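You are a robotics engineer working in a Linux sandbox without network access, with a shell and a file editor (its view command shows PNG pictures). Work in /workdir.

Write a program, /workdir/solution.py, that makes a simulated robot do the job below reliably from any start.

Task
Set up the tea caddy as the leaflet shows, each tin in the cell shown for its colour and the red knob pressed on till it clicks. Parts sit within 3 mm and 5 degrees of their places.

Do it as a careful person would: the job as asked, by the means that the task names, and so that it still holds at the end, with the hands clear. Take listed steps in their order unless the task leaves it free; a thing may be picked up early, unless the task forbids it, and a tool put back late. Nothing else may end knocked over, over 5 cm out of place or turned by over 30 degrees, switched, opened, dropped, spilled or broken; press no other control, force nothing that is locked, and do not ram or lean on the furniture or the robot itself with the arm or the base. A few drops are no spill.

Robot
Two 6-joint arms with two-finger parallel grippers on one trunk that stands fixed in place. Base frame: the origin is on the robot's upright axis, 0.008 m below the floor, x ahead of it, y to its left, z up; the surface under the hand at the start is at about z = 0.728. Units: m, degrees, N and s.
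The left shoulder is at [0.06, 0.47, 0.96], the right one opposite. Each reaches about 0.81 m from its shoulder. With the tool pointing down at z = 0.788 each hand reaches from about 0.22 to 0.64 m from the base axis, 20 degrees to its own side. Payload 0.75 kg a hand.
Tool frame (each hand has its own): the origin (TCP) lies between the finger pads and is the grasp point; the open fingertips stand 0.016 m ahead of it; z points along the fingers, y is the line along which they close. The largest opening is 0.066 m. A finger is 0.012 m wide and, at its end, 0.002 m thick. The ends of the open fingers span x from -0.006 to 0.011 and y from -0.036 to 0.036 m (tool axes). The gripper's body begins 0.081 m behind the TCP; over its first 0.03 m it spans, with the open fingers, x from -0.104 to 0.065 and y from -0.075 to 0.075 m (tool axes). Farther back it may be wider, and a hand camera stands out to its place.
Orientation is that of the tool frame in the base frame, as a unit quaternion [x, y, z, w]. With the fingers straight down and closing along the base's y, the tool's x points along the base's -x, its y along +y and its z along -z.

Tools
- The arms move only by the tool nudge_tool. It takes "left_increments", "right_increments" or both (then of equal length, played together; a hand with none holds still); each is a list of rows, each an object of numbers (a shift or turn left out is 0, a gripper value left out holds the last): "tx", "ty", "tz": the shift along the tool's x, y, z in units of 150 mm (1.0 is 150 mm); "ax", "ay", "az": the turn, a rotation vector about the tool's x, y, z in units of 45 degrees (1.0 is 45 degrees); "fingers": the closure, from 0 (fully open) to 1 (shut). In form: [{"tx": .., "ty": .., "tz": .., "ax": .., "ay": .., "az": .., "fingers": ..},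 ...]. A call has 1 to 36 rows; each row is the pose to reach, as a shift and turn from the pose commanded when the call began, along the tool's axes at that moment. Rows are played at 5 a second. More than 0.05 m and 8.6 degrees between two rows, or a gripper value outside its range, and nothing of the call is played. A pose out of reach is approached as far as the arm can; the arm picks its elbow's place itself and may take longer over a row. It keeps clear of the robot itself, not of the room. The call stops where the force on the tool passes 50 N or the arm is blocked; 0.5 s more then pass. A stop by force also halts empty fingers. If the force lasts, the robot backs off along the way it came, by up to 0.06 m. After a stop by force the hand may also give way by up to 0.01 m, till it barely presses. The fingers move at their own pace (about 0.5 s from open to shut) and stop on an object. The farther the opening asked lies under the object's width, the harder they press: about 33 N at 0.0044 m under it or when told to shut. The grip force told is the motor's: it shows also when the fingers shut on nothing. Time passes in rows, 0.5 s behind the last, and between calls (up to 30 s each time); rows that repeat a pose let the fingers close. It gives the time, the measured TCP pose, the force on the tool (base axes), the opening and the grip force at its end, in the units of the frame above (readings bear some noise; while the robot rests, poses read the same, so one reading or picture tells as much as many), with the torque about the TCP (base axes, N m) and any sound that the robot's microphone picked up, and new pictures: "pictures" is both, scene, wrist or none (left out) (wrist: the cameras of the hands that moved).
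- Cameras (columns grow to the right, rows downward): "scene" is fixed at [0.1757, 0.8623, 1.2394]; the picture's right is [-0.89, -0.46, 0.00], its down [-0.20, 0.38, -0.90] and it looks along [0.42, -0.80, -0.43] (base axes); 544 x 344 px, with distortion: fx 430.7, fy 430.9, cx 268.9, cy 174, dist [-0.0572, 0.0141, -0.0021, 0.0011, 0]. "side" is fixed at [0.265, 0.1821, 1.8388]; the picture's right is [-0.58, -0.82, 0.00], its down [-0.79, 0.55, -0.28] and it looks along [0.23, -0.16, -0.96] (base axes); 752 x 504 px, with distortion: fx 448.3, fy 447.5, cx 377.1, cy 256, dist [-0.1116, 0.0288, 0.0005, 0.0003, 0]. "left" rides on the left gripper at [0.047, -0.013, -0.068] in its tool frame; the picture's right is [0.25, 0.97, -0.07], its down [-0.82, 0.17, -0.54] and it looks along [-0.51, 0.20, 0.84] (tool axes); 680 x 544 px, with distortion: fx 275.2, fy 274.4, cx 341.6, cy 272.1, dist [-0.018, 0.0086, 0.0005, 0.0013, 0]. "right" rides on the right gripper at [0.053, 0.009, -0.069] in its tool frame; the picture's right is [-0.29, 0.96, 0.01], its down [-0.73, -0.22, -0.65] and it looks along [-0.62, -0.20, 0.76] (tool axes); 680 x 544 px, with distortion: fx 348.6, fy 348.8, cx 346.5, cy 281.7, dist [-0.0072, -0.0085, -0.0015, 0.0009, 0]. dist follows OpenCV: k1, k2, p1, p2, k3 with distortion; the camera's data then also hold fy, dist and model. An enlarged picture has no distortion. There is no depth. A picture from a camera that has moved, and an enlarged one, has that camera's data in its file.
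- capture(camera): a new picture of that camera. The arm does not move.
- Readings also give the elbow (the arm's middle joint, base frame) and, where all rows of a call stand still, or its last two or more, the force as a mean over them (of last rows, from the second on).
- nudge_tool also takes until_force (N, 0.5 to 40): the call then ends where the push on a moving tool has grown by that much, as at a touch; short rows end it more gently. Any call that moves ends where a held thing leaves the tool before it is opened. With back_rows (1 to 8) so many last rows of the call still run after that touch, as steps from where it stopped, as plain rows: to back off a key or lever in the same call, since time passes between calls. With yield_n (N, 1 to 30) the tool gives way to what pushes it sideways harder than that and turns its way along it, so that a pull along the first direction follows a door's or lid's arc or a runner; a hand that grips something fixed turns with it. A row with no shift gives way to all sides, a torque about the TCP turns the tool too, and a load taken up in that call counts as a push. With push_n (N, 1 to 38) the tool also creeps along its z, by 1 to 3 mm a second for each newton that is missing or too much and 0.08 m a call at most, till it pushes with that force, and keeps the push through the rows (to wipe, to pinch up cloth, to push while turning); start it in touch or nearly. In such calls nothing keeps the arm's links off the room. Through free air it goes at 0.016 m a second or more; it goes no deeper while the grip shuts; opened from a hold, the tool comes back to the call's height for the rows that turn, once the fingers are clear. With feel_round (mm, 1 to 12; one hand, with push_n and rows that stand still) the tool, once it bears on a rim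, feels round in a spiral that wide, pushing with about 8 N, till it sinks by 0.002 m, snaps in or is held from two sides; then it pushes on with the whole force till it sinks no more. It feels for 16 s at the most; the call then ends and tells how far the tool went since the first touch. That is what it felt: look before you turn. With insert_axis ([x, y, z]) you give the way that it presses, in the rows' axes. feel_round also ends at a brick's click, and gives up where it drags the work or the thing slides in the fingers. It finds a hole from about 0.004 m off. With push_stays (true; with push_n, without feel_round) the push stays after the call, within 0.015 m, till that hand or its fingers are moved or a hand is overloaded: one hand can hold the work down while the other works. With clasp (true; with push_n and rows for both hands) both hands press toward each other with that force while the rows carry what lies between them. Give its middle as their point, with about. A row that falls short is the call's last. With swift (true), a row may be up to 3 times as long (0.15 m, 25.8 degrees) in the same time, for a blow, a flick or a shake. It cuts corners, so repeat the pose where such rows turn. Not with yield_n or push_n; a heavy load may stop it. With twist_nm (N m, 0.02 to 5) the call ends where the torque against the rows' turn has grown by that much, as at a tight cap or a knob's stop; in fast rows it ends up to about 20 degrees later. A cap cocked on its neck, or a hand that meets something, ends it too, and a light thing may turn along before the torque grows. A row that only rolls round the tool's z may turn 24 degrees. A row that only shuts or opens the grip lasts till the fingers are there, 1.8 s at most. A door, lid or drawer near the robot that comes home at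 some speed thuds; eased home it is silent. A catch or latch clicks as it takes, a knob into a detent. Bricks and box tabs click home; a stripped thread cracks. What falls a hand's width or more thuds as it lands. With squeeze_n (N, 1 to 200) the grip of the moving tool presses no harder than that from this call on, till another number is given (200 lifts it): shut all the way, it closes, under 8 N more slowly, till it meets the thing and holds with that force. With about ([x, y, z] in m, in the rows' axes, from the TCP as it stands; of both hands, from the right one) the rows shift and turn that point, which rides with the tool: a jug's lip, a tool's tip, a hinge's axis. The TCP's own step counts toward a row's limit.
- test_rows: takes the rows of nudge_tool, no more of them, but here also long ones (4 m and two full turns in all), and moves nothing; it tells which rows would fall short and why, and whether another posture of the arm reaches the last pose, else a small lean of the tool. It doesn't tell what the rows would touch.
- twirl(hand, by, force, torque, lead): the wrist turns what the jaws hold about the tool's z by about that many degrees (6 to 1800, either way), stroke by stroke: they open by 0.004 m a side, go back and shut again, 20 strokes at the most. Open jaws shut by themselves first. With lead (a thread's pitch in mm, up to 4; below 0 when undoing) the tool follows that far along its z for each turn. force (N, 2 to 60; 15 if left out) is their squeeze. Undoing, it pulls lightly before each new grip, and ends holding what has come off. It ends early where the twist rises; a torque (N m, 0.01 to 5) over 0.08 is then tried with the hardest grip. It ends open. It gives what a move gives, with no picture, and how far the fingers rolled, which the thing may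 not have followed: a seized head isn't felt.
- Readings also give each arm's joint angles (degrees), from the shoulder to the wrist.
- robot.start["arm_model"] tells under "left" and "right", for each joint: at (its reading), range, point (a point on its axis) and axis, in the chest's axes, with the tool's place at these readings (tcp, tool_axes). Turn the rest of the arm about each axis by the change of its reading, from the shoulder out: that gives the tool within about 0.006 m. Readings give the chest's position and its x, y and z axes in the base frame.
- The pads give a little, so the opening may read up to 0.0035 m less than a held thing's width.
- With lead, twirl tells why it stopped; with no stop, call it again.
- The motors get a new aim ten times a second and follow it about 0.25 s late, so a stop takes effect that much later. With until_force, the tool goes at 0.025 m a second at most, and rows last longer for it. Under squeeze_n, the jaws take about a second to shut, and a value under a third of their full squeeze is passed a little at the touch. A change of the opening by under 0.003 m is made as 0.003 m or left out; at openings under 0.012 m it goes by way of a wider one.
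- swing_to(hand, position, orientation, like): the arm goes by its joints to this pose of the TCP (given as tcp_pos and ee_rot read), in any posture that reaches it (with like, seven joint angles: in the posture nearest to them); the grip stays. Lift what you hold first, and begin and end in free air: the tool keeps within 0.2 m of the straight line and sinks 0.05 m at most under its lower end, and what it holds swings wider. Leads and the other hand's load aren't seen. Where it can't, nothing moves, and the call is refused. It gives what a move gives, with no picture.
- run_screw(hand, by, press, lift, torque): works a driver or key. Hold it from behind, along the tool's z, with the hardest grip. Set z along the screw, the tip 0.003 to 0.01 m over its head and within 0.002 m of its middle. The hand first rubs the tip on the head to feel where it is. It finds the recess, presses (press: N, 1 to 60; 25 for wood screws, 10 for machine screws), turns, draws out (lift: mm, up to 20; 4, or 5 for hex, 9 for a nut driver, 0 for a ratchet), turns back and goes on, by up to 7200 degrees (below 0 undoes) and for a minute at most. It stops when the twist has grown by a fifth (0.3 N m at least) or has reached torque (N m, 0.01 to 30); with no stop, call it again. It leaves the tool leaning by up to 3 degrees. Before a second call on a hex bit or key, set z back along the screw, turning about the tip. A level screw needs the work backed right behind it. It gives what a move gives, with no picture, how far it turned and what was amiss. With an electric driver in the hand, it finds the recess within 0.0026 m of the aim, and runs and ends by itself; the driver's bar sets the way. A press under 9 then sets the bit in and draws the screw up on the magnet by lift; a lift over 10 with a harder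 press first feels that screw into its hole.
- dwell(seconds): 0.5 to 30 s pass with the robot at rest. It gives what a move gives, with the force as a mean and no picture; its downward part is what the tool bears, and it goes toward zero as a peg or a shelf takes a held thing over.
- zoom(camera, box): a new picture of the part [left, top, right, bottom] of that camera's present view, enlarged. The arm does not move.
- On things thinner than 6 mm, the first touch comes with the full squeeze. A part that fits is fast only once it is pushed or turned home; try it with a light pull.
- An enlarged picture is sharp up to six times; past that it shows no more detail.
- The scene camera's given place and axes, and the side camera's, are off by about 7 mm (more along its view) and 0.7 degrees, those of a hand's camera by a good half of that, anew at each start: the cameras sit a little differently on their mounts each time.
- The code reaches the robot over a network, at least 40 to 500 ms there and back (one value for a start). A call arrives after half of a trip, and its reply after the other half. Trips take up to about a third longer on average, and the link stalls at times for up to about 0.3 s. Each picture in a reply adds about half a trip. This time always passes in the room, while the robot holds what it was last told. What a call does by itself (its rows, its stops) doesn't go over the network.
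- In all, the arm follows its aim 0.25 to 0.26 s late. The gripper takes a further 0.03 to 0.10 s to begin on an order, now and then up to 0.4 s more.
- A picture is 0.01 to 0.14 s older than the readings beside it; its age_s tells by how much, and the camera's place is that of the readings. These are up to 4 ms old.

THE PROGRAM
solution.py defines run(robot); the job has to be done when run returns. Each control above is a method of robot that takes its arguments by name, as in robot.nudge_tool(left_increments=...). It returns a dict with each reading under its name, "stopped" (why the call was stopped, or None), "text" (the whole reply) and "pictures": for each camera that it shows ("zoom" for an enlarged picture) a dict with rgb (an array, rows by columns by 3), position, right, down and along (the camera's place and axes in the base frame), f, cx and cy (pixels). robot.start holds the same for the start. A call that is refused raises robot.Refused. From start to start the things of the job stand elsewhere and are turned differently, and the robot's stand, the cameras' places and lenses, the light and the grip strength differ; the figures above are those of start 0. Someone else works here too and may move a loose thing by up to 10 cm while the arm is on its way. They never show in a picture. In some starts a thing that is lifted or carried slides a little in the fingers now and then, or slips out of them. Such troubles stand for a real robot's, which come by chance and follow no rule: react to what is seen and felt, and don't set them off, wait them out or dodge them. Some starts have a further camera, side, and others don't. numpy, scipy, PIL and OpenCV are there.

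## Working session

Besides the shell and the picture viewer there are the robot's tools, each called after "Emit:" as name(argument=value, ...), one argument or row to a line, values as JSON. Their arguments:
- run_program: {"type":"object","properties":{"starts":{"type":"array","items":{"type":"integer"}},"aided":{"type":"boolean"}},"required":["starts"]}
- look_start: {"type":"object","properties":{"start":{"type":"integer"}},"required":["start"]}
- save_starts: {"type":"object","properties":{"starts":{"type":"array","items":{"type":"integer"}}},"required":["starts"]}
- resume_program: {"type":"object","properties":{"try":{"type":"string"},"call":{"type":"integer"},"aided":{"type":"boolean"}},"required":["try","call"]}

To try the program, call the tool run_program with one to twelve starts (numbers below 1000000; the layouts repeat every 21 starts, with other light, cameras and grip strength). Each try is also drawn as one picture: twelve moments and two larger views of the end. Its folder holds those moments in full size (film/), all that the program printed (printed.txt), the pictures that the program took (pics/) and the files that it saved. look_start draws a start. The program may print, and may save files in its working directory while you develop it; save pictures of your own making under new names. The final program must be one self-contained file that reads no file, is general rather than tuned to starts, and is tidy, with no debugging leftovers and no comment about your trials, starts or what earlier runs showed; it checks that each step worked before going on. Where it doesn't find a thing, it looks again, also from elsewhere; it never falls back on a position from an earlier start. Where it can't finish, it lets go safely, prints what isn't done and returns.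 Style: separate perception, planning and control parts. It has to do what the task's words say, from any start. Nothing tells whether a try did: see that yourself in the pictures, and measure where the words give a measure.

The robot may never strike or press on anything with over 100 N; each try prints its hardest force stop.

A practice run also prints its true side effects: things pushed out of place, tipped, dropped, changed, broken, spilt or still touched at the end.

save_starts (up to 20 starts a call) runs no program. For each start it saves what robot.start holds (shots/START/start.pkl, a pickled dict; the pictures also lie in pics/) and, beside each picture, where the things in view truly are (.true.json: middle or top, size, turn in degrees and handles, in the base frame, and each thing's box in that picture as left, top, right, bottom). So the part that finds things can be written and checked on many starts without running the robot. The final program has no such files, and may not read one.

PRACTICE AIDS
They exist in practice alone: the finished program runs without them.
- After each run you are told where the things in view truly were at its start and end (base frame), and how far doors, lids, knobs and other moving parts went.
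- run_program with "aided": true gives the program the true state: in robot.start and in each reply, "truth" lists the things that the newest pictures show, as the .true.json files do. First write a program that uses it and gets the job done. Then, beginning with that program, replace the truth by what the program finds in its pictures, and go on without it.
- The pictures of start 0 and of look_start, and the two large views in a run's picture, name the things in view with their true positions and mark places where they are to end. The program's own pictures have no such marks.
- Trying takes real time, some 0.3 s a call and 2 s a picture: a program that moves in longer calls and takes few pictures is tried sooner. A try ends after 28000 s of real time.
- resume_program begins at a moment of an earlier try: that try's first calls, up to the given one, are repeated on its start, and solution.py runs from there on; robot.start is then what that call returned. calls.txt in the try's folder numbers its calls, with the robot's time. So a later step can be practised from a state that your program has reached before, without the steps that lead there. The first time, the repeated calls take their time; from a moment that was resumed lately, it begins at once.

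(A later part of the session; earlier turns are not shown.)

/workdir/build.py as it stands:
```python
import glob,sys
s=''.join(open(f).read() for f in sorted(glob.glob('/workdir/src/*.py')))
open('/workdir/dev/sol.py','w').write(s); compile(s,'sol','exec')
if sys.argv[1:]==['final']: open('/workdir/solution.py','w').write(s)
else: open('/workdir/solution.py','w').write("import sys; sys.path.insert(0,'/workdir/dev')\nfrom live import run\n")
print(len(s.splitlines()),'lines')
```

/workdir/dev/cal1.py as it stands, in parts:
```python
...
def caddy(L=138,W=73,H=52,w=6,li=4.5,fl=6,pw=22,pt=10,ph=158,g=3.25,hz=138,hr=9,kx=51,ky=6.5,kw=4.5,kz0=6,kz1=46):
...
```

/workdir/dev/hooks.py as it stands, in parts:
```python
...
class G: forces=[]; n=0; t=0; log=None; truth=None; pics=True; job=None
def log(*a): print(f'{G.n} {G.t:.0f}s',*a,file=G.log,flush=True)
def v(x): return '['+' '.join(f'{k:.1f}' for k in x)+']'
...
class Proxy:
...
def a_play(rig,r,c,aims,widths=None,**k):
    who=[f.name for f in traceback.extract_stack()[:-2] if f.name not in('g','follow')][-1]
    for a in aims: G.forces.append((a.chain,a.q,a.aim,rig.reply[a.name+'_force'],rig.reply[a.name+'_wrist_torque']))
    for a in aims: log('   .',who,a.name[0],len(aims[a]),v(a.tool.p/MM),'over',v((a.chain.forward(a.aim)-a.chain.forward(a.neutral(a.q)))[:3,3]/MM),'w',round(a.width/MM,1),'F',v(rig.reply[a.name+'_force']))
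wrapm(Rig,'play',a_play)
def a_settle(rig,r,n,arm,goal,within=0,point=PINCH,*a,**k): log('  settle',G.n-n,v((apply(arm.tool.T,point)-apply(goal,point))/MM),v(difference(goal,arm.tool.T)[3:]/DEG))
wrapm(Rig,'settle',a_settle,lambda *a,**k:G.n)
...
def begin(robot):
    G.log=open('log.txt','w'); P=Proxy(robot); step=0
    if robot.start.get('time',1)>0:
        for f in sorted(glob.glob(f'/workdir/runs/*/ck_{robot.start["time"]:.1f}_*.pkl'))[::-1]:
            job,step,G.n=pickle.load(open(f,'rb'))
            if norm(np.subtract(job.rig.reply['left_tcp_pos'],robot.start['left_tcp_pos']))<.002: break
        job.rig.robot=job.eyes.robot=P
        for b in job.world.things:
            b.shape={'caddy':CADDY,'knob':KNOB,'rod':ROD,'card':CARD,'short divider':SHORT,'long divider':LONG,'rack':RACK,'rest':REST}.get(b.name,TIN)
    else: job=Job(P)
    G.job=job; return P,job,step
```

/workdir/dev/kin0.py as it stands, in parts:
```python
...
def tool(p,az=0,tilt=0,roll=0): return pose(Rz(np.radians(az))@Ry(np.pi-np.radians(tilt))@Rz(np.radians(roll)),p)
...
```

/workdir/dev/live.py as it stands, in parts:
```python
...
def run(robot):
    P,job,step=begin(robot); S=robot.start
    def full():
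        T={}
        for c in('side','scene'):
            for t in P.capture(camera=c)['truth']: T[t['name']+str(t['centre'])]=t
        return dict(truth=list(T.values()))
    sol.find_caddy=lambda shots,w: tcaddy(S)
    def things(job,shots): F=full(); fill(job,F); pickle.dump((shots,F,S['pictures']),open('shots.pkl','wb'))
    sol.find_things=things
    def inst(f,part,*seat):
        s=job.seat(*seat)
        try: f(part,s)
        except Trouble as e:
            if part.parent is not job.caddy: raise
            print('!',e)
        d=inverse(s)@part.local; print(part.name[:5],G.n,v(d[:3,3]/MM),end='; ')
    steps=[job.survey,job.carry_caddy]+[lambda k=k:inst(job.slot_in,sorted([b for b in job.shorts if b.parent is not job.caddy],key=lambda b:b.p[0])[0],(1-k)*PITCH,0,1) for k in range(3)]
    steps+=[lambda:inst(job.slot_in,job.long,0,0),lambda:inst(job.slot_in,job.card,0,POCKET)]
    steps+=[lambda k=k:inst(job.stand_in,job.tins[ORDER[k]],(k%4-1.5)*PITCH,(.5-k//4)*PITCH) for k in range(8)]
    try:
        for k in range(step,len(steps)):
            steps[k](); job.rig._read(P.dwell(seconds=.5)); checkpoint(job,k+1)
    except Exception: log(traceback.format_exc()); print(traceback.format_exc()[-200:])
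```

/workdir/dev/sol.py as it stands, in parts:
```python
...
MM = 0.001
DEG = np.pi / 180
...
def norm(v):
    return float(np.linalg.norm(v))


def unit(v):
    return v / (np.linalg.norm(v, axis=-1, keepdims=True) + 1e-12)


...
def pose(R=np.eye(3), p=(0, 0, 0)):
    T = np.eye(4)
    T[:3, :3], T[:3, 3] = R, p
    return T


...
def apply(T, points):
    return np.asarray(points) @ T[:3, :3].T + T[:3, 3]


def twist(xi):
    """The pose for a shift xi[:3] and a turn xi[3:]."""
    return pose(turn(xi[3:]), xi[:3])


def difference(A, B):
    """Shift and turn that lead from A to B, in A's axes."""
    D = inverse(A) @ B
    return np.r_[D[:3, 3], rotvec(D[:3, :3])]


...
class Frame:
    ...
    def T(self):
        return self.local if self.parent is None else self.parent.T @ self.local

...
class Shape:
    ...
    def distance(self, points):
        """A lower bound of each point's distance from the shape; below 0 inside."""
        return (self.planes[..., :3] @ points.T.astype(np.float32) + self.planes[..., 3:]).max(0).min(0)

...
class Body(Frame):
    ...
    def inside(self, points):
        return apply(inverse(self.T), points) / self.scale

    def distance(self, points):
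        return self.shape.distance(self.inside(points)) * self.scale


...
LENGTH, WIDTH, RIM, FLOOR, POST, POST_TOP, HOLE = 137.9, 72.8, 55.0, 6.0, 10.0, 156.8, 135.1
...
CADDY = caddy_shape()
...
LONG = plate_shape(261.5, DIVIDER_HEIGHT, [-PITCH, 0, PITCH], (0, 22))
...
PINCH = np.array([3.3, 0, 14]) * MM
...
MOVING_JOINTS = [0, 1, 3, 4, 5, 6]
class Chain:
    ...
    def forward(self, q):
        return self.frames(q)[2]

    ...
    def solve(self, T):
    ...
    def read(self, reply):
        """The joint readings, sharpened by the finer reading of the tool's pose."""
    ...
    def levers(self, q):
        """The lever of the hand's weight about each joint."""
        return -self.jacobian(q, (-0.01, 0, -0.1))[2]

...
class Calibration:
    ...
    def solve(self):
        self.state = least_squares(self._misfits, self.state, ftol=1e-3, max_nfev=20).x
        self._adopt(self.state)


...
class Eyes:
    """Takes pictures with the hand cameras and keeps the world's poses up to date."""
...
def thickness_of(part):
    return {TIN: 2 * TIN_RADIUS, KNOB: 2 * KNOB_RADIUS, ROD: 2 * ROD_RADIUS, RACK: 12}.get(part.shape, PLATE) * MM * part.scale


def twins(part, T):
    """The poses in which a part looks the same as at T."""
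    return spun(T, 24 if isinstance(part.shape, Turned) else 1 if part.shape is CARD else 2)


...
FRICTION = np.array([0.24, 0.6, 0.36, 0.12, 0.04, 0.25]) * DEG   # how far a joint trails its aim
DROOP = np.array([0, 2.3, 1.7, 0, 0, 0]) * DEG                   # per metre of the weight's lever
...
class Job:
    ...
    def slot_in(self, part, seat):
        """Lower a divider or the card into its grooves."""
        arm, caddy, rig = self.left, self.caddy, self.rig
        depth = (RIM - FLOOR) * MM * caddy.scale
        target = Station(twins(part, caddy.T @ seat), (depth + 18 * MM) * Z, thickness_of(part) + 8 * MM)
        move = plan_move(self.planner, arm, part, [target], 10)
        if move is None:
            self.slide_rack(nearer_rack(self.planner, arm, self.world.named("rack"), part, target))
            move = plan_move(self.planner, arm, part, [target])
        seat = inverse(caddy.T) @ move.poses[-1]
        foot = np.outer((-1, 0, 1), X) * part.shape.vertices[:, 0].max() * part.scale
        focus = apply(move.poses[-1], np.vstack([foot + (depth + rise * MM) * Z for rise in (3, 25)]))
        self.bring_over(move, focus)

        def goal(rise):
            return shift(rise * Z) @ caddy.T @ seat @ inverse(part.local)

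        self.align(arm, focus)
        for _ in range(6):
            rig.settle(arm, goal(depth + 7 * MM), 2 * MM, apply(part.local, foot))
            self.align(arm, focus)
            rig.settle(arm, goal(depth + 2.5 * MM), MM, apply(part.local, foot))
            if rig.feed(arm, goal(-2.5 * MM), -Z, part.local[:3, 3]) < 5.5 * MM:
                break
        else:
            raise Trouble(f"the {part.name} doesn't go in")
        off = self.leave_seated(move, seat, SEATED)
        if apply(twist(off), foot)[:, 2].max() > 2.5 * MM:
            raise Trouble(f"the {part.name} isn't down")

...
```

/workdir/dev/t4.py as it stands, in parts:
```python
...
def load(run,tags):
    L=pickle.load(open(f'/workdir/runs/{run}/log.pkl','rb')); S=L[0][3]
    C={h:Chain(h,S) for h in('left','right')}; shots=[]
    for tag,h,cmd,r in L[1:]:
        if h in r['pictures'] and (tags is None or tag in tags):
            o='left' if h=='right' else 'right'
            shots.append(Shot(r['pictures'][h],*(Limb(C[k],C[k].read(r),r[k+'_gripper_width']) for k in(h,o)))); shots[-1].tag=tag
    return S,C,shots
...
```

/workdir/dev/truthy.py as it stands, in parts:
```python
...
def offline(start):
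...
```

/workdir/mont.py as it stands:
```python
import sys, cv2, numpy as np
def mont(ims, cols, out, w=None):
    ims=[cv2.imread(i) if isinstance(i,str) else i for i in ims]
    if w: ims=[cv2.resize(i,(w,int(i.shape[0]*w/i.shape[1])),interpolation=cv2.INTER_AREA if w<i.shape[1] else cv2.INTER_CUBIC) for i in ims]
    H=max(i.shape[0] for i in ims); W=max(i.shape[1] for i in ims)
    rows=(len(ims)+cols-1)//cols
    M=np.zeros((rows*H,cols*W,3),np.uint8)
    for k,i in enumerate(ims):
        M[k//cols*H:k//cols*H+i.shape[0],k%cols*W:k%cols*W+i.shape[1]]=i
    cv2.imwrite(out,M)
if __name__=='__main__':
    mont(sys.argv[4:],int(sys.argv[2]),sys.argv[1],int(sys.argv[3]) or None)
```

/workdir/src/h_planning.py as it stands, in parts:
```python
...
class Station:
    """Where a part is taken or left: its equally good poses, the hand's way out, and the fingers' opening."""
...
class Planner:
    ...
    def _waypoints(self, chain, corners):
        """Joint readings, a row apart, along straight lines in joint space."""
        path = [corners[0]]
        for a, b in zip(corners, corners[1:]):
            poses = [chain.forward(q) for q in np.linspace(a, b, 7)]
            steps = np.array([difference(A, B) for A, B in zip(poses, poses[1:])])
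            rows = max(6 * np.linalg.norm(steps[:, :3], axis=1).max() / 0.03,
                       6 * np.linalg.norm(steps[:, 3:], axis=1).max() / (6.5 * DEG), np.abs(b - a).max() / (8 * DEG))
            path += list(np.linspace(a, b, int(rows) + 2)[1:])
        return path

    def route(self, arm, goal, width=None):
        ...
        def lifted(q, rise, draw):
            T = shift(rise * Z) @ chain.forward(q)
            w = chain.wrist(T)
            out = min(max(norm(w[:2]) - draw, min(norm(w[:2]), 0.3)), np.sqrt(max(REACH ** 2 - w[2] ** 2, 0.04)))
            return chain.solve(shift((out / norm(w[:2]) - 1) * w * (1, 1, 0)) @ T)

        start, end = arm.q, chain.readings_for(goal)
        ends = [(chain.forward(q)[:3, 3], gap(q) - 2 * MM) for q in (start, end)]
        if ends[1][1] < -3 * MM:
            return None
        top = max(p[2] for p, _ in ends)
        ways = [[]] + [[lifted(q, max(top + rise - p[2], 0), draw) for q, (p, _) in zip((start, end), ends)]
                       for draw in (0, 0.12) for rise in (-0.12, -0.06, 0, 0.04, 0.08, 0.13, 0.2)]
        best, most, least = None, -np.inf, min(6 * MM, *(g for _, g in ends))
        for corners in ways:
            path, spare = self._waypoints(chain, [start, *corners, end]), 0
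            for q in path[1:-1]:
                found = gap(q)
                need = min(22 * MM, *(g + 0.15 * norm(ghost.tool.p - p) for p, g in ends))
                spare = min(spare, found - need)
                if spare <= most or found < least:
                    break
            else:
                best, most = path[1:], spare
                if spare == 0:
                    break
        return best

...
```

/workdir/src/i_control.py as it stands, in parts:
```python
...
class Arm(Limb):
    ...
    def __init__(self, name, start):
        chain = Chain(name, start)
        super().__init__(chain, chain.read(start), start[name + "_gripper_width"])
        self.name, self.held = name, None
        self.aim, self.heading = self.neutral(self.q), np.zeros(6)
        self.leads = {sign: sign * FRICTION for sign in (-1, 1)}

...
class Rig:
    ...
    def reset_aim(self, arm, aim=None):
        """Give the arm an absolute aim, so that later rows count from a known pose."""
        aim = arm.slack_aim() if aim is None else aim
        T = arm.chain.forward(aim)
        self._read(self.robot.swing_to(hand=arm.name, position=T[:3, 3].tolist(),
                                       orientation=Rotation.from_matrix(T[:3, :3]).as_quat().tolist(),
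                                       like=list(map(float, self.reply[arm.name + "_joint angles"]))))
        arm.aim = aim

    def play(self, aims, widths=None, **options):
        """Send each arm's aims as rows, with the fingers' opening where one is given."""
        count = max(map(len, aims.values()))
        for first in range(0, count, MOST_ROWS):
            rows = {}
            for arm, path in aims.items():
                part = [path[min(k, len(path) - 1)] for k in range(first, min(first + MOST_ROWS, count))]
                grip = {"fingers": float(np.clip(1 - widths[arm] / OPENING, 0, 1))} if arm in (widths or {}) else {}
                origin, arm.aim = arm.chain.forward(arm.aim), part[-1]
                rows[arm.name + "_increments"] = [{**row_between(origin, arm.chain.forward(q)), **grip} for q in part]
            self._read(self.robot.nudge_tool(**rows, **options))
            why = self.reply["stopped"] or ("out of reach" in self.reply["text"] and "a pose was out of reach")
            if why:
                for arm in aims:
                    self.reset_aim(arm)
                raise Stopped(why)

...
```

```bash
cd /workdir && python3 - <<'E'
from dev.ed import *
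sub('dev/hooks.py',"within=0,point=PINCH,*a,**k): log('  settle',G.n-n,v((apply(arm.tool.T,point)-apply(goal,point))/MM)","within=0,points=PINCH,*a,**k): log('  settle',G.n-n,v(np.reshape(apply(arm.tool.T,points)-apply(goal,points),(-1,3)).mean(0)/MM)")
sub('dev/hooks.py',"    G.log=open('log.txt','w'); P=Proxy(robot); step=0\n","    G.log=open('log.txt','w'); P=Proxy(robot); step=0\n    if type(robot).__name__=='Mock': G.job=robot.job; G.job.rig.robot=P; G.n=0; return P,G.job,1\n")
E
cat > dev/mock.py <<'E'
import os,sys,time
os.makedirs('/tmp/mock'+sys.argv[1],exist_ok=True); os.chdir('/tmp/mock'+sys.argv[1])
import live; from hooks import *
Eyes.views=lambda *a,**k:[]; Eyes.track=lambda *a,**k:[]; live.checkpoint=lambda *a:0
class Mock:
    class Refused(Exception): pass
    def __init__(s,st):
        s.job=offline(st); s.start=s.job.rig.reply; s.t=0
        s.cmd={a.name:a.chain.forward(a.aim) for a in s.job.arms}; s.w={a.name:.066 for a in s.job.arms}; s.q={a.name:a.q for a in s.job.arms}
    def reply(s):
        r=dict(stopped=None,text='',time=s.t)
        for a in s.job.arms:
            n=a.name; aim=a.chain.solve(s.cmd[n]); aim=aim+DROOP*a.chain.levers(aim); q=s.q[n]=np.clip(s.q[n],aim-FRICTION,aim+FRICTION); T=a.chain.forward(q)
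            j=np.zeros(7); j[MOVING_JOINTS]=q*a.chain.signs/DEG
            r.update({n+'_joint angles':j,n+'_tcp_pos':T[:3,3],n+'_ee_rot':Rotation.from_matrix(T[:3,:3]).as_quat(),n+'_gripper_width':s.w[n],n+'_force':[0,0,0],n+'_wrist_torque':[0,0,0]})
        return r
    def dwell(s,seconds): return s.reply()
    def swing_to(s,hand,position,orientation,like): s.cmd[hand]=pose(Rotation.from_quat(orientation).as_matrix(),position); return s.reply()
    def nudge_tool(s,**k):
        for a in s.job.arms:
            rows=k.get(a.name+'_increments')
            if rows:
                Ts=[pose()]+[twist(np.array([r.get(c,0) for c in'tx ty tz ax ay az'.split()])*np.repeat([.15,45*DEG],3)) for r in rows]
                for A,B in zip(Ts,Ts[1:]): d=difference(A,B); assert norm(d[:3])<.05 and norm(d[3:])<8.6*DEG,d
                s.cmd[a.name]=s.cmd[a.name]@Ts[-1]; n=len(rows)
                if 'fingers' in rows[-1]:
                    p=apply(a.tool.T,PINCH)[None]; near=[b for b in s.job.world.things if b.distance(p)[0]<.002]
                    s.w[a.name]=max([(1-rows[-1]['fingers'])*.066]+[(.01 if abs(a.tool.T[:3,1]@b.T[:3,0])>.5 else .044*b.scale) if b.shape is CADDY else thickness_of(b) for b in near[:1]])
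        s.t+=n*.2+.8; return s.reply()
for st in map(int,sys.argv[1:]):
    t=time.time(); m=Mock(st); print('##',st,end=' '); live.run(m); print(f'sim {m.t:.0f}s calls {G.n} cpu {time.time()-t:.0f}s',flush=True)
E
cat > dev/mockall.sh <<'E'
cd /workdir/dev; python3 mock.py 0 1 2 3 4 5 6 7 8 9 > /tmp/m1.txt 2>&1 & python3 mock.py 10 11 12 13 14 15 16 17 18 19 > /tmp/m2.txt 2>&1; wait; cat /tmp/m1.txt /tmp/m2.txt | sed -E 's/([a-z ]{4,6} [0-9]+ \[[^]]*\]; )*([a-z ]{4,6} [0-9]+) \[[^]]*\];/\2/'
E
time bash dev/mockall.sh
```

```text
## 0short 99 ^^^^^^^^^^^^^^^^^^^^^^^^^^^^^^^^^^^^^^^^^^^^^^^
  File "/workdir/dev/sol.py", line 1291, in travel
    raise Trouble(f"no free way for the {arm.name} hand")
sol.Trouble: no free way for the left hand

sim 210s calls 106 cpu 4s
## 1teal  321 sim 652s calls 322 cpu 10s
## 2short 97 ^^^^^^^^^^^^^^^^^^^^^^^^^^^^^^^^^^^^^^^^^^^^^^^
  File "/workdir/dev/sol.py", line 1291, in travel
    raise Trouble(f"no free way for the {arm.name} hand")
sol.Trouble: no free way for the left hand

sim 215s calls 107 cpu 4s
## 3short 96 ^^^^^^^^^^^^^^^^^^^^^^^^^^^^^^^^^^^^^^^^^^^^^^^
  File "/workdir/dev/sol.py", line 1291, in travel
    raise Trouble(f"no free way for the {arm.name} hand")
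sol.Trouble: no free way for the left hand

sim 206s calls 102 cpu 4s
## 4short 96 ^^^^^^^^^^^^^^^^^^^^^^^^^^^^^^^^^^^^^^^^^^^^^^^
  File "/workdir/dev/sol.py", line 1291, in travel
    raise Trouble(f"no free way for the {arm.name} hand")
sol.Trouble: no free way for the left hand

sim 216s calls 102 cpu 4s
## 5short 103 ^^^^^^^^^^^^^^^^^^^^^^^^^^^^^^^^^^^^^^^^^^^^^^^
  File "/workdir/dev/sol.py", line 1291, in travel
    raise Trouble(f"no free way for the {arm.name} hand")
sol.Trouble: no free way for the left hand

sim 216s calls 109 cpu 4s
## 6short 93 ^^^^^^^^^^^^^^^^^^^^^^^^^^^^^^^^^^^^^^^^^^^^^^^
  File "/workdir/dev/sol.py", line 1291, in travel
    raise Trouble(f"no free way for the {arm.name} hand")
sol.Trouble: no free way for the left hand

sim 202s calls 102 cpu 4s
## 7short 88 ^^^^^^^^^^^^^^^^^^^^^^^^^^^^^^^^^^^^^^^^^^^^^^^
  File "/workdir/dev/sol.py", line 1291, in travel
    raise Trouble(f"no free way for the {arm.name} hand")
sol.Trouble: no free way for the left hand

sim 183s calls 97 cpu 4s
## 8short 95 ^^^^^^^^^^^^^^^^^^^^^^^^^^^^^^^^^^^^^^^^^^^^^^^
  File "/workdir/dev/sol.py", line 1291, in travel
    raise Trouble(f"no free way for the {arm.name} hand")
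sol.Trouble: no free way for the left hand

sim 203s calls 104 cpu 4s
## 9short 102 ^^^^^^^^^^^^^^^^^^^^^^^^^^^^^^^^^^^^^^^^^^^^^^^
  File "/workdir/dev/sol.py", line 1291, in travel
    raise Trouble(f"no free way for the {arm.name} hand")
sol.Trouble: no free way for the left hand

sim 209s calls 109 cpu 4s
## 10short 93 ^^^^^^^^^^^^^^^^^^^^^^^^^^^^^^^^^^^^^^^^^^^^^^^
  File "/workdir/dev/sol.py", line 1291, in travel
    raise Trouble(f"no free way for the {arm.name} hand")
sol.Trouble: no free way for the left hand

sim 201s calls 99 cpu 4s
## 11short 104 ^^^^^^^^^^^^^^^^^^^^^^^^^^^^^^^^^^^^^^^^^^^^^^^
  File "/workdir/dev/sol.py", line 1291, in travel
    raise Trouble(f"no free way for the {arm.name} hand")
sol.Trouble: no free way for the left hand

sim 222s calls 110 cpu 4s
## 12short 101 ^^^^^^^^^^^^^^^^^^^^^^^^^^^^^^^^^^^^^^^^^^^^^^^
  File "/workdir/dev/sol.py", line 1291, in travel
    raise Trouble(f"no free way for the {arm.name} hand")
sol.Trouble: no free way for the left hand

sim 209s calls 107 cpu 4s
## 13short 102 ^^^^^^^^^^^^^^^^^^^^^^^^^^^^^^^^^^^^^^^^^^^^^^^
  File "/workdir/dev/sol.py", line 1291, in travel
    raise Trouble(f"no free way for the {arm.name} hand")
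sol.Trouble: no free way for the left hand

sim 209s calls 108 cpu 4s
## 14short 92 ^^^^^^^^^^^^^^^^^^^^^^^^^^^^^^^^^^^^^^^^^^^^^^^
  File "/workdir/dev/sol.py", line 1291, in travel
    raise Trouble(f"no free way for the {arm.name} hand")
sol.Trouble: no free way for the left hand

sim 188s calls 98 cpu 4s
## 15short 97 ^^^^^^^^^^^^^^^^^^^^^^^^^^^^^^^^^^^^^^^^^^^^^^^
  File "/workdir/dev/sol.py", line 1291, in travel
    raise Trouble(f"no free way for the {arm.name} hand")
sol.Trouble: no free way for the left hand

sim 199s calls 103 cpu 4s
## 16short 94 ^^^^^^^^^^^^^^^^^^^^^^^^^^^^^^^^^^^^^^^^^^^^^^^
  File "/workdir/dev/sol.py", line 1291, in travel
    raise Trouble(f"no free way for the {arm.name} hand")
sol.Trouble: no free way for the left hand

sim 198s calls 100 cpu 4s
## 17short 89 ^^^^^^^^^^^^^^^^^^^^^^^^^^^^^^^^^^^^^^^^^^^^^^^
  File "/workdir/dev/sol.py", line 1291, in travel
    raise Trouble(f"no free way for the {arm.name} hand")
sol.Trouble: no free way for the left hand

sim 184s calls 95 cpu 3s
## 18short 103 ^^^^^^^^^^^^^^^^^^^^^^^^^^^^^^^^^^^^^^^^^^^^^^^
  File "/workdir/dev/sol.py", line 1291, in travel
    raise Trouble(f"no free way for the {arm.name} hand")
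sol.Trouble: no free way for the left hand

sim 214s calls 109 cpu 4s
## 19short 93 ^^^^^^^^^^^^^^^^^^^^^^^^^^^^^^^^^^^^^^^^^^^^^^^
  File "/workdir/dev/sol.py", line 1291, in travel
    raise Trouble(f"no free way for the {arm.name} hand")
sol.Trouble: no free way for the left hand

sim 198s calls 102 cpu 4s
real	0m46.747s
user	1m26.142s
sys	0m0.206s
```

```bash
cd /workdir && python3 - <<'E'
from dev.ed import *
f='src/h_planning.py'
cut(f,'        ways = [[]]','        best, most, least','''        legs = [(start, ends[0][0], 0.4), (start, ends[0][0], 1), (end, ends[1][0], 1), (end, ends[1][0], 0.4)]
        ways = [[]] + [[lifted(q, share * max(top + rise - p[2], 0), draw * (share == 1)) for q, p, share in legs]
                       for draw in (0, 0.12) for rise in (-0.12, -0.06, 0, 0.04, 0.08, 0.13, 0.2)]
''')
sub(f,"least = None, -np.inf, min(6 * MM,","least = None, -np.inf, min(5 * MM,")
sub(f,"int(rows) + 2)[1:])","int(np.ceil(rows - 0.01)) + 1)[1:])")
sub(f,"best, most = path[1:], spare","best, most = path[1:] or path, spare")
f='src/j_job.py'
sub(f,"        target = Station(twins(part, caddy.T @ seat), (depth + 18 * MM) * Z,","""        hover = ((POST_TOP if part.shape is LONG else RIM) * caddy.scale + 12) * MM
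        target = Station(twins(part, caddy.T @ seat), hover * Z,""")
sub('dev/live.py',"print(traceback.format_exc()[-200:])","print('FAIL',[f'{f.name}:{f.lineno}' for f in traceback.extract_tb(sys.exc_info()[2]) if 'sol.py' in f.filename] or traceback.format_exc()[-300:],repr(sys.exc_info()[1]))")
E
python3 build.py; bash dev/mockall.sh; grep -c SLIDE /tmp/mock0/log.txt
```

```text
1536 lines
## 0teal  317 sim 644s calls 318 cpu 11s
## 1teal  325 sim 663s calls 326 cpu 10s
## 2teal  316 sim 625s calls 317 cpu 11s
## 3teal  317 sim 608s calls 318 cpu 10s
## 4teal  333 sim 673s calls 334 cpu 11s
## 5teal  315 sim 618s calls 316 cpu 10s
## 6teal  322 sim 659s calls 323 cpu 12s
## 7teal  301 sim 583s calls 302 cpu 10s
## 8teal  343 sim 679s calls 344 cpu 11s
## 9teal  323 sim 636s calls 324 cpu 11s
## 10teal  311 sim 619s calls 312 cpu 10s
## 11teal  343 sim 674s calls 344 cpu 11s
## 12teal  324 sim 653s calls 325 cpu 11s
## 13teal  340 sim 690s calls 341 cpu 12s
## 14teal  308 sim 592s calls 309 cpu 10s
## 15teal  330 sim 654s calls 331 cpu 12s
## 16teal  315 sim 608s calls 316 cpu 10s
## 17teal  304 sim 604s calls 305 cpu 10s
## 18teal  323 sim 641s calls 324 cpu 11s
## 19teal  325 sim 626s calls 326 cpu 11s
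0
```

Emit:
run_program(
  starts=[0,5,8,11],
  aided=true,
)

```text
start 0: the program ran to its end; ended at 429 s after 323 calls; force stops 0; side effects: tea card is still touched; picture: runs/019_start0/film.png
truly, at the start (base frame, m): tea caddy middle [0.593, -0.031, 0.812], turned -86.0 degrees; short divider middle [0.392, 0.352, 0.76], turned -93.0 degrees; short divider middle [0.435, 0.35, 0.76], turned -93.0 degrees; short divider middle [0.477, 0.348, 0.76], turned -93.0 degrees; long divider middle [0.52, 0.346, 0.76], turned -93.0 degrees; tea menu card middle [0.562, 0.344, 0.798], turned -93.0 degrees; assam tea tin middle [0.436, -0.408, 0.774], turned -80.0 degrees; green tea tin middle [0.694, -0.243, 0.774], turned -101.0 degrees; chamomile tea tin middle [0.569, -0.23, 0.774], turned -109.0 degrees; mint tea tin middle [0.544, -0.38, 0.774], turned -92.0 degrees; rooibos tea tin middle [0.514, -0.31, 0.774], turned -72.0 degrees; berry tea tin middle [0.353, -0.251, 0.774], turned -64.0 degrees; jasmine tea tin middle [0.63, -0.431, 0.774], turned -91.0 degrees; chai tea tin middle [0.68, -0.339, 0.774], turned -92.0 degrees; caddy handle middle [0.407, 0.02, 0.754], turned 167.0 degrees; handle knob middle [0.484, -0.215, 0.739], turned -127.0 degrees
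truly, at the end (base frame, m): tea caddy middle [0.279, 0.003, 0.812], turned -91.0 degrees; short divider middle [0.271, -0.066, 0.76], turned 179.0 degrees; short divider middle [0.272, 0.003, 0.76], turned -1.0 degrees; short divider middle [0.274, 0.072, 0.76], turned -1.0 degrees; long divider middle [0.273, 0.003, 0.76], turned 89.0 degrees; tea menu card middle [0.353, 0.001, 0.821], turned -91.0 degrees; assam tea tin middle [0.436, -0.408, 0.774], turned -80.0 degrees; green tea tin middle [0.694, -0.243, 0.774], turned -101.0 degrees; chamomile tea tin middle [0.569, -0.23, 0.774], turned -109.0 degrees; mint tea tin middle [0.544, -0.38, 0.774], turned -92.0 degrees; rooibos tea tin middle [0.514, -0.31, 0.774], turned -72.0 degrees; berry tea tin middle [0.353, -0.251, 0.774], turned -64.0 degrees; jasmine tea tin middle [0.63, -0.431, 0.774], turned -91.0 degrees; chai tea tin middle [0.68, -0.339, 0.774], turned -92.0 degrees; caddy handle middle [0.407, 0.02, 0.754], turned 167.0 degrees; handle knob middle [0.484, -0.215, 0.739], turned -127.0 degrees
short 97 [-0.1 -0.4 1.0]; short 131 [-0.4 -0.2 1.6]; short 164 [0.3 -0.4 -0.3]; long  210 [0.2 0.5 1.2]; FAIL ['slot_in:1502'] Trouble("the card doesn't go in")

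start 5: the program ran to its end; ended at 529 s after 329 calls; force stops 0; side effects: tea card is still touched; picture: runs/019_start5/film.png
truly, at the start (base frame, m): tea caddy middle [0.595, 0.037, 0.805], turned -85.0 degrees; short divider middle [0.477, 0.41, 0.756], turned -97.0 degrees; short divider middle [0.516, 0.405, 0.756], turned -97.0 degrees; short divider middle [0.556, 0.395, 0.756], turned -96.0 degrees; long divider middle [0.596, 0.392, 0.756], turned -98.0 degrees; tea menu card middle [0.636, 0.39, 0.792], turned -97.0 degrees; assam tea tin middle [0.576, -0.336, 0.768], turned -106.0 degrees; green tea tin middle [0.69, -0.16, 0.768], turned -83.0 degrees; chamomile tea tin middle [0.703, -0.347, 0.768], turned -98.0 degrees; mint tea tin middle [0.605, -0.151, 0.768], turned -124.0 degrees; rooibos tea tin middle [0.52, -0.19, 0.768], turned -90.0 degrees; berry tea tin middle [0.47, -0.251, 0.768], turned -32.0 degrees; jasmine tea tin middle [0.385, -0.266, 0.768], turned -161.0 degrees; chai tea tin middle [0.542, -0.263, 0.768], turned -109.0 degrees; caddy handle middle [0.432, 0.097, 0.75], turned -2.0 degrees; handle knob middle [0.397, -0.116, 0.736], turned -109.0 degrees
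truly, at the end (base frame, m): tea caddy middle [0.289, 0.017, 0.805], turned -90.0 degrees; short divider middle [0.283, -0.048, 0.756], turned -180.0 degrees; short divider middle [0.283, 0.017, 0.756], turned 0.0 degrees; short divider middle [0.283, 0.082, 0.756], turned 0.0 degrees; long divider middle [0.282, 0.017, 0.756], turned -90.0 degrees; tea menu card middle [0.358, 0.018, 0.814], turned -90.0 degrees; assam tea tin middle [0.576, -0.336, 0.768], turned -106.0 degrees; green tea tin middle [0.69, -0.16, 0.768], turned -83.0 degrees; chamomile tea tin middle [0.703, -0.347, 0.768], turned -98.0 degrees; mint tea tin middle [0.605, -0.151, 0.768], turned -124.0 degrees; rooibos tea tin middle [0.52, -0.19, 0.768], turned -90.0 degrees; berry tea tin middle [0.47, -0.251, 0.768], turned -32.0 degrees; jasmine tea tin middle [0.385, -0.266, 0.768], turned -161.0 degrees; chai tea tin middle [0.542, -0.263, 0.768], turned -109.0 degrees; caddy handle middle [0.432, 0.097, 0.75], turned -2.0 degrees; handle knob middle [0.397, -0.116, 0.736], turned -109.0 degrees
short 108 [-0.1 -0.4 1.2]; short 145 [-0.3 -0.0 1.2]; short 187 [-0.1 -0.2 0.7]; long  230 [-0.9 -0.5 1.4]; FAIL ['slot_in:1502'] Trouble("the card doesn't go in")

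start 8: the program ran to its end; ended at 466 s after 383 calls; force stops 0; side effects: tea card is still touched; picture: runs/019_start8/film.png
truly, at the start (base frame, m): tea caddy middle [0.622, 0.097, 0.792], turned -103.0 degrees; short divider middle [0.49, 0.427, 0.742], turned -106.0 degrees; short divider middle [0.53, 0.42, 0.742], turned -106.0 degrees; short divider middle [0.57, 0.409, 0.742], turned -106.0 degrees; long divider middle [0.609, 0.397, 0.742], turned -106.0 degrees; tea menu card middle [0.648, 0.386, 0.779], turned -106.0 degrees; assam tea tin middle [0.635, -0.176, 0.755], turned -114.0 degrees; green tea tin middle [0.561, -0.371, 0.755], turned -126.0 degrees; chamomile tea tin middle [0.431, -0.365, 0.755], turned -81.0 degrees; mint tea tin middle [0.433, -0.249, 0.755], turned -101.0 degrees; rooibos tea tin middle [0.725, -0.152, 0.755], turned -72.0 degrees; berry tea tin middle [0.737, -0.247, 0.755], turned -76.0 degrees; jasmine tea tin middle [0.549, -0.249, 0.755], turned -123.0 degrees; chai tea tin middle [0.624, -0.247, 0.755], turned -89.0 degrees; caddy handle middle [0.468, 0.136, 0.736], turned 177.0 degrees; handle knob middle [0.57, -0.154, 0.722], turned -85.0 degrees
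truly, at the end (base frame, m): tea caddy middle [0.31, -0.006, 0.792], turned -90.0 degrees; short divider middle [0.305, -0.073, 0.742], turned 0.0 degrees; short divider middle [0.305, -0.006, 0.742], turned -180.0 degrees; short divider middle [0.304, 0.06, 0.742], turned -180.0 degrees; long divider middle [0.305, -0.007, 0.742], turned 90.0 degrees; tea menu card middle [0.381, -0.006, 0.801], turned -90.0 degrees; assam tea tin middle [0.635, -0.176, 0.755], turned -114.0 degrees; green tea tin middle [0.561, -0.371, 0.755], turned -126.0 degrees; chamomile tea tin middle [0.431, -0.365, 0.755], turned -81.0 degrees; mint tea tin middle [0.433, -0.249, 0.755], turned -101.0 degrees; rooibos tea tin middle [0.725, -0.152, 0.755], turned -72.0 degrees; berry tea tin middle [0.737, -0.247, 0.755], turned -76.0 degrees; jasmine tea tin middle [0.549, -0.249, 0.755], turned -123.0 degrees; chai tea tin middle [0.624, -0.247, 0.755], turned -89.0 degrees; caddy handle middle [0.468, 0.136, 0.736], turned 177.0 degrees; handle knob middle [0.57, -0.154, 0.722], turned -85.0 degrees
short 120 [-0.2 -0.3 0.8]; short 163 [-0.1 0.3 1.2]; short 203 [0.5 0.3 0.5]; long  252 [0.9 0.6 1.6]; FAIL ['slot_in:1502'] Trouble("the card doesn't go in")

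start 11: the program ran to its end; ended at 62 s after 39 calls; force stops 0; side effects: none; picture: runs/019_start11/film.png
truly, at the start (base frame, m): tea caddy middle [0.617, 0.07, 0.802], turned -84.0 degrees; short divider middle [0.451, 0.394, 0.751], turned -63.0 degrees; short divider middle [0.488, 0.413, 0.751], turned -63.0 degrees; short divider middle [0.526, 0.433, 0.751], turned -63.0 degrees; long divider middle [0.564, 0.452, 0.751], turned -63.0 degrees; tea menu card middle [0.601, 0.472, 0.788], turned -63.0 degrees; assam tea tin middle [0.447, -0.298, 0.764], turned -131.0 degrees; green tea tin middle [0.653, -0.339, 0.764], turned -111.0 degrees; chamomile tea tin middle [0.753, -0.227, 0.764], turned -58.0 degrees; mint tea tin middle [0.379, -0.19, 0.764], turned -98.0 degrees; rooibos tea tin middle [0.585, -0.221, 0.764], turned -52.0 degrees; berry tea tin middle [0.693, -0.133, 0.764], turned -88.0 degrees; jasmine tea tin middle [0.662, -0.246, 0.764], turned -100.0 degrees; chai tea tin middle [0.544, -0.128, 0.764], turned -79.0 degrees; caddy handle middle [0.43, 0.054, 0.744], turned -159.0 degrees; handle knob middle [0.464, -0.196, 0.73], turned -116.0 degrees
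truly, at the end (base frame, m): tea caddy middle [0.599, 0.141, 0.802], turned -84.0 degrees; short divider middle [0.451, 0.394, 0.751], turned -63.0 degrees; short divider middle [0.488, 0.413, 0.751], turned -63.0 degrees; short divider middle [0.526, 0.433, 0.751], turned -63.0 degrees; long divider middle [0.564, 0.452, 0.751], turned -63.0 degrees; tea menu card middle [0.601, 0.472, 0.788], turned -63.0 degrees; assam tea tin middle [0.447, -0.298, 0.764], turned -131.0 degrees; green tea tin middle [0.653, -0.339, 0.764], turned -111.0 degrees; chamomile tea tin middle [0.753, -0.227, 0.764], turned -58.0 degrees; mint tea tin middle [0.379, -0.19, 0.764], turned -98.0 degrees; rooibos tea tin middle [0.585, -0.221, 0.764], turned -52.0 degrees; berry tea tin middle [0.693, -0.133, 0.764], turned -88.0 degrees; jasmine tea tin middle [0.662, -0.246, 0.764], turned -100.0 degrees; chai tea tin middle [0.544, -0.128, 0.764], turned -79.0 degrees; caddy handle middle [0.43, 0.054, 0.744], turned -159.0 degrees; handle knob middle [0.464, -0.196, 0.73], turned -116.0 degrees
FAIL ['carry_caddy:1424', 'reach_for:1356', 'confirm:1352'] Trouble("the caddy isn't where it was")
```

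```bash
cd /workdir && awk '/SLOT_IN long/,0' runs/019_start0/log.txt | cut -c1-200 | head -95 | tail -75; python3 - <<'E'
exec(open('/workdir/dev/lib.py').read())
import sys; sys.path.insert(0,'dev'); import sol
ims=[]
for st in(0,5,8):
    shots,F,_=pickle.load(open(f'runs/019_start{st}/shots.pkl','rb')); job=pickle.load(open(glob.glob(f'runs/019_start{st}/ck_*_37.pkl')[0],'rb'))[0]; c=job.caddy
    s=min(shots,key=lambda s:abs(unit(c.inside(s.view.camera.p)-(0,.076,.05))[1]))
ims=[cv2.imread(f) for f in sorted(glob.glob('runs/019_start0/fit_*.jpg'))[-2:-1]]
mont(ims,1,'v/a.jpg',1800)
E
```

```text
181 276s    . travel r 26 [399.2 -52.6 854.6] over [-0.8 3.0 -1.1] w 66.0 F [-4.9 -3.4 1.8]
183 276s   fit align | long divider 175 0.95 [-0.0 0.1 -0.9 -0.5 0.0 0.1] | caddy 263 0.89 [0.4 0.1 0.0 0.0 -0.0 0.2] | hand  [-0.0 0.6 0.9 0.1 -0.0 -0.1] | hand  [0.3 -0.5 0.7 0.1 0.2 -0.1]
184 281s    . settle l 21 [267.4 51.3 840.4] over [-3.3 0.9 -6.4] w 4.2 F [0.6 0.2 0.7]
185 282s    . settle l 2 [267.5 51.2 840.3] over [-3.4 0.7 -6.1] w 4.2 F [1.4 -0.5 0.6]
186 283s    . settle l 2 [267.5 51.3 840.2] over [-3.5 0.3 -5.8] w 4.2 F [-0.5 2.5 1.2]
187 284s    . settle l 2 [266.8 49.7 841.0] over [-2.8 1.5 -6.4] w 4.2 F [1.1 -1.2 1.0]
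187 284s   settle 4 [-0.5 -0.4 0.3] [0.1 -0.2 -0.3]
189 284s   fit align | long divider 199 0.94 [0.9 -0.1 0.9 0.4 -0.2 -0.1] | caddy 189 0.83 [0.4 -0.1 0.0 0.0 0.0 -0.1] | hand  [0.6 0.0 -0.0 0.1 0.1 -0.2] | hand  [-0.3 -0.1 -0.3 0.0 -0.1 0.2]
190 285s    . settle l 2 [265.6 50.7 834.3] over [1.3 2.8 -5.5] w 4.2 F [-1.0 0.6 1.1]
191 286s    . settle l 2 [268.0 50.4 837.4] over [1.2 0.7 4.7] w 4.2 F [1.6 -4.0 -1.8]
192 287s    . settle l 2 [267.6 50.7 834.8] over [2.2 -0.9 -2.3] w 4.2 F [-1.7 1.9 -0.2]
193 288s    . settle l 2 [267.7 49.0 837.9] over [0.6 -3.7 7.2] w 4.2 F [1.3 -1.3 -2.5]
194 289s    . settle l 2 [268.9 49.3 836.2] over [-1.9 -1.1 -3.7] w 4.2 F [-0.7 0.8 1.1]
195 290s    . settle l 2 [267.1 50.8 834.5] over [-3.3 1.7 -6.1] w 4.2 F [0.4 0.4 1.2]
195 290s   settle 6 [-0.2 0.7 -1.1] [-0.1 0.2 0.2]
196 291s    . feed l 2 [267.4 51.3 830.7] over [0.1 1.7 -6.4] w 4.2 F [0.2 0.6 1.5]
197 292s    . feed l 3 [267.9 50.8 824.5] over [-4.1 0.8 -6.6] w 4.2 F [0.9 -0.5 -0.1]
198 294s    . feed l 3 [267.4 50.1 814.9] over [-3.8 1.3 -6.0] w 4.2 F [0.0 0.1 0.8]
199 295s    . feed l 4 [266.7 49.8 803.3] over [-3.2 1.8 -6.3] w 4.2 F [0.2 -0.3 1.5]
200 296s    . feed l 4 [266.6 50.3 791.1] over [-3.0 1.2 -5.9] w 4.2 F [0.5 0.7 1.3]
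201 298s    . feed l 4 [267.5 50.1 782.5] over [-0.5 3.4 -9.7] w 4.2 F [-1.5 2.2 7.1]
202 299s    . feed l 2 [268.8 47.4 782.2] over [1.0 1.7 -6.9] w 4.2 F [-2.8 3.2 6.1]
203 300s    . feed l 3 [269.6 46.8 782.3] over [-3.3 7.5 -12.5] w 4.2 F [0.6 -2.3 8.5]
204 301s    . feed l 3 [269.3 47.0 782.3] over [-6.4 7.5 -12.3] w 4.2 F [0.6 -2.0 8.2]
204 301s   feed 9 [2.2 -4.1 4.5]
204 301s LET_GO left caddy
205 302s    . relax l 3 [268.6 47.2 782.5] over [0.9 -0.9 0.7] w 4.2 F [0.2 1.1 -0.5]
206 303s    . grip l 2 [268.3 47.2 782.4] over [1.2 -0.9 0.8] w 13.3 F [-0.3 0.0 -0.1]
208 306s    . lift l 7 [269.2 47.0 827.7] over [1.4 -3.2 8.0] w 13.3 F [0.1 -0.3 -2.3]
210 306s   fit leave_seated | long divider 74 0.99 [0.2 0.5 1.2 -0.2 -0.1 -0.1] | caddy 250 0.74 [2.8 0.9 0.0 -0.0 0.0 -0.2] | hand  [0.5 -0.2 -0.1 -0.2 -0.2 0.2] | hand  [0.0 0.2 0.3 0.0 0.1 -0.1]
211 307s CHECKPOINT 6
211 307s SLOT_IN card
212 315s    . travel l 34 [562.2 342.1 899.9] over [-2.0 0.3 -8.4] w 13.3 F [0.6 0.4 0.4]
213 315s   fit confirm | card 54 0.96 [-0.3 -0.2 -0.9 0.1 0.1 0.5] | hand  [-0.1 0.1 -0.4 -0.0 -0.0 0.0]
214 316s    . settle l 2 [561.2 340.6 897.5] over [-2.8 -2.2 -7.9] w 13.3 F [1.0 -0.9 0.7]
214 316s   settle 1 [-0.3 -0.4 -0.6] [0.2 -0.1 0.3]
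215 318s    . settle l 8 [561.1 340.0 858.5] over [-3.3 -1.4 -8.5] w 13.3 F [1.3 0.5 1.5]
215 318s   settle 1 [-0.4 -0.9 0.3] [0.2 -0.1 0.3]
216 318s   fit confirm | card 64 0.94 [-0.0 -0.0 -0.2 -0.0 0.0 -0.0] | hand  [-0.0 0.1 -0.5 -0.0 -0.0 -0.0]
217 319s    . settle l 2 [560.9 340.0 857.8] over [-2.3 2.4 -7.9] w 13.3 F [-0.2 -0.6 0.6]
218 320s    . settle l 2 [560.7 340.0 857.5] over [-2.1 2.8 -7.6] w 13.3 F [-0.7 -1.4 1.3]
219 321s    . settle l 2 [560.7 340.0 857.5] over [-1.9 3.2 -7.6] w 13.3 F [-0.3 0.3 2.2]
220 322s    . settle l 2 [560.9 341.1 856.3] over [-2.0 2.6 -6.4] w 13.3 F [0.8 -0.3 0.3]
221 323s    . settle l 2 [559.7 341.5 855.4] over [1.3 1.6 7.0] w 13.3 F [2.7 -1.9 -1.4]
222 324s    . settle l 2 [561.6 341.7 857.8] over [2.8 0.5 8.8] w 13.3 F [0.3 0.8 -2.2]
222 324s   settle 6 [0.1 0.8 -0.1] [0.1 0.3 -0.0]
222 324s TAKE left card
223 325s    . grip l 2 [561.6 341.7 857.8] over [2.8 0.5 8.8] w 4.4 F [-0.2 0.5 0.3]
224 327s    . lift l 6 [561.0 341.8 895.6] over [2.5 0.7 11.0] w 4.4 F [0.8 -0.6 -3.5]
225 331s    . travel l 17 [346.7 8.1 925.6] over [0.7 -0.9 -3.1] w 4.4 F [-3.2 4.9 -0.9]
225 331s WATCH right
226 336s    . travel r 20 [431.2 -95.3 883.5] over [1.8 -1.1 -3.1] w 66.0 F [-4.7 -2.1 2.1]
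229 336s   fit align | card 151 0.85 [-0.7 0.0 0.8 0.1 -0.4 0.3] | caddy 212 0.73 [0.3 -0.3 0.0 0.0 -0.0 -0.2] | hand  [0.1 -0.4 0.6 0.0 -0.1 -0.1] | hand  [-0.3 0.1 -0.3 -0.4 0.0 -0.1]
230 338s    . settle l 3 [350.0 6.5 916.2] over [2.5 1.1 -5.6] w 4.4 F [-3.3 2.7 0.3]
231 339s    . settle l 2 [350.7 7.8 914.0] over [-1.7 -1.6 -4.8] w 4.4 F [-2.0 4.3 -0.4]
232 340s    . settle l 2 [350.0 8.2 913.0] over [-2.3 -2.6 -3.8] w 4.4 F [-2.3 5.5 -0.9]
233 341s    . settle l 2 [349.7 7.5 914.4] over [-2.0 -2.8 10.5] w 4.4 F [-0.4 0.6 -2.3]
233 341s   settle 4 [0.6 0.2 0.2] [-0.0 0.1 -0.1]
236 341s   fit align | card 186 0.95 [-0.5 -0.0 -0.1 -0.0 0.2 0.0] | caddy 229 0.72 [0.1 0.0 0.0 0.0 0.0 -0.0] | hand  [-0.3 0.1 0.2 -0.1 -0.0 0.1] | hand  [-0.1 0.1 0.3 0.0 0.1 0.1]
237 342s    . settle l 2 [349.1 7.6 909.2] over [-3.0 -1.1 7.7] w 4.4 F [4.1 -6.0 -0.3]
238 343s    . settle l 2 [349.0 7.6 909.2] over [-2.8 -1.2 8.2] w 4.4 F [2.0 -2.8 -1.7]
239 344s    . settle l 2 [349.0 7.6 909.2] over [-2.7 -1.3 8.7] w 4.4 F [2.3 -2.6 -0.9]
240 345s    . settle l 2 [348.9 6.9 910.4] over [-2.6 -0.7 7.9] w 4.4 F [4.6 -5.5 -0.2]
240 345s   settle 4 [-0.1 -0.7 0.5] [-0.1 -0.2 0.0]
241 346s    . feed l 2 [348.7 7.5 904.9] over [-3.1 -0.1 -7.5] w 4.4 F [-0.3 1.4 -0.2]
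242 347s    . feed l 2 [348.9 7.1 899.9] over [0.4 2.3 -8.6] w 4.4 F [0.8 -0.6 1.4]
243 348s    . feed l 3 [348.7 7.0 890.7] over [0.7 2.5 -8.3] w 4.4 F [0.1 0.6 1.1]
244 350s    . feed l 4 [349.1 6.7 880.6] over [0.0 2.6 -10.2] w 4.4 F [-0.5 0.0 5.0]
245 351s    . feed l 4 [350.3 5.9 879.9] over [-1.0 3.6 -20.4] w 4.4 F [1.4 0.8 15.3]
246 352s    . feed l 3 [350.1 6.0 880.0] over [-1.3 4.6 -15.3] w 4.4 F [-0.4 -2.0 8.3]
246 352s   feed 6 [1.8 -2.4 27.1]
247 354s    . settle l 7 [349.7 6.8 915.2] over [1.7 -0.5 11.1] w 4.4 F [-0.6 0.1 -1.9]
247 354s   settle 1 [0.3 -0.9 0.7] [0.1 -0.2 -0.1]
250 354s   fit align | card 162 0.84 [-0.5 -0.5 0.8 -0.2 0.2 -0.1] | caddy 202 0.70 [1.7 1.0 0.0 -0.0 -0.0 -0.2] | hand  [0.4 -0.3 0.5 0.0 0.1 0.0] | hand  [-0.1 -0.0 0.0 -0.0 -0.0 -0.0]
251 356s    . settle l 2 [351.1 4.9 908.7] over [-1.9 -1.9 -4.2] w 4.4 F [-0.8 1.1 -0.7]
```

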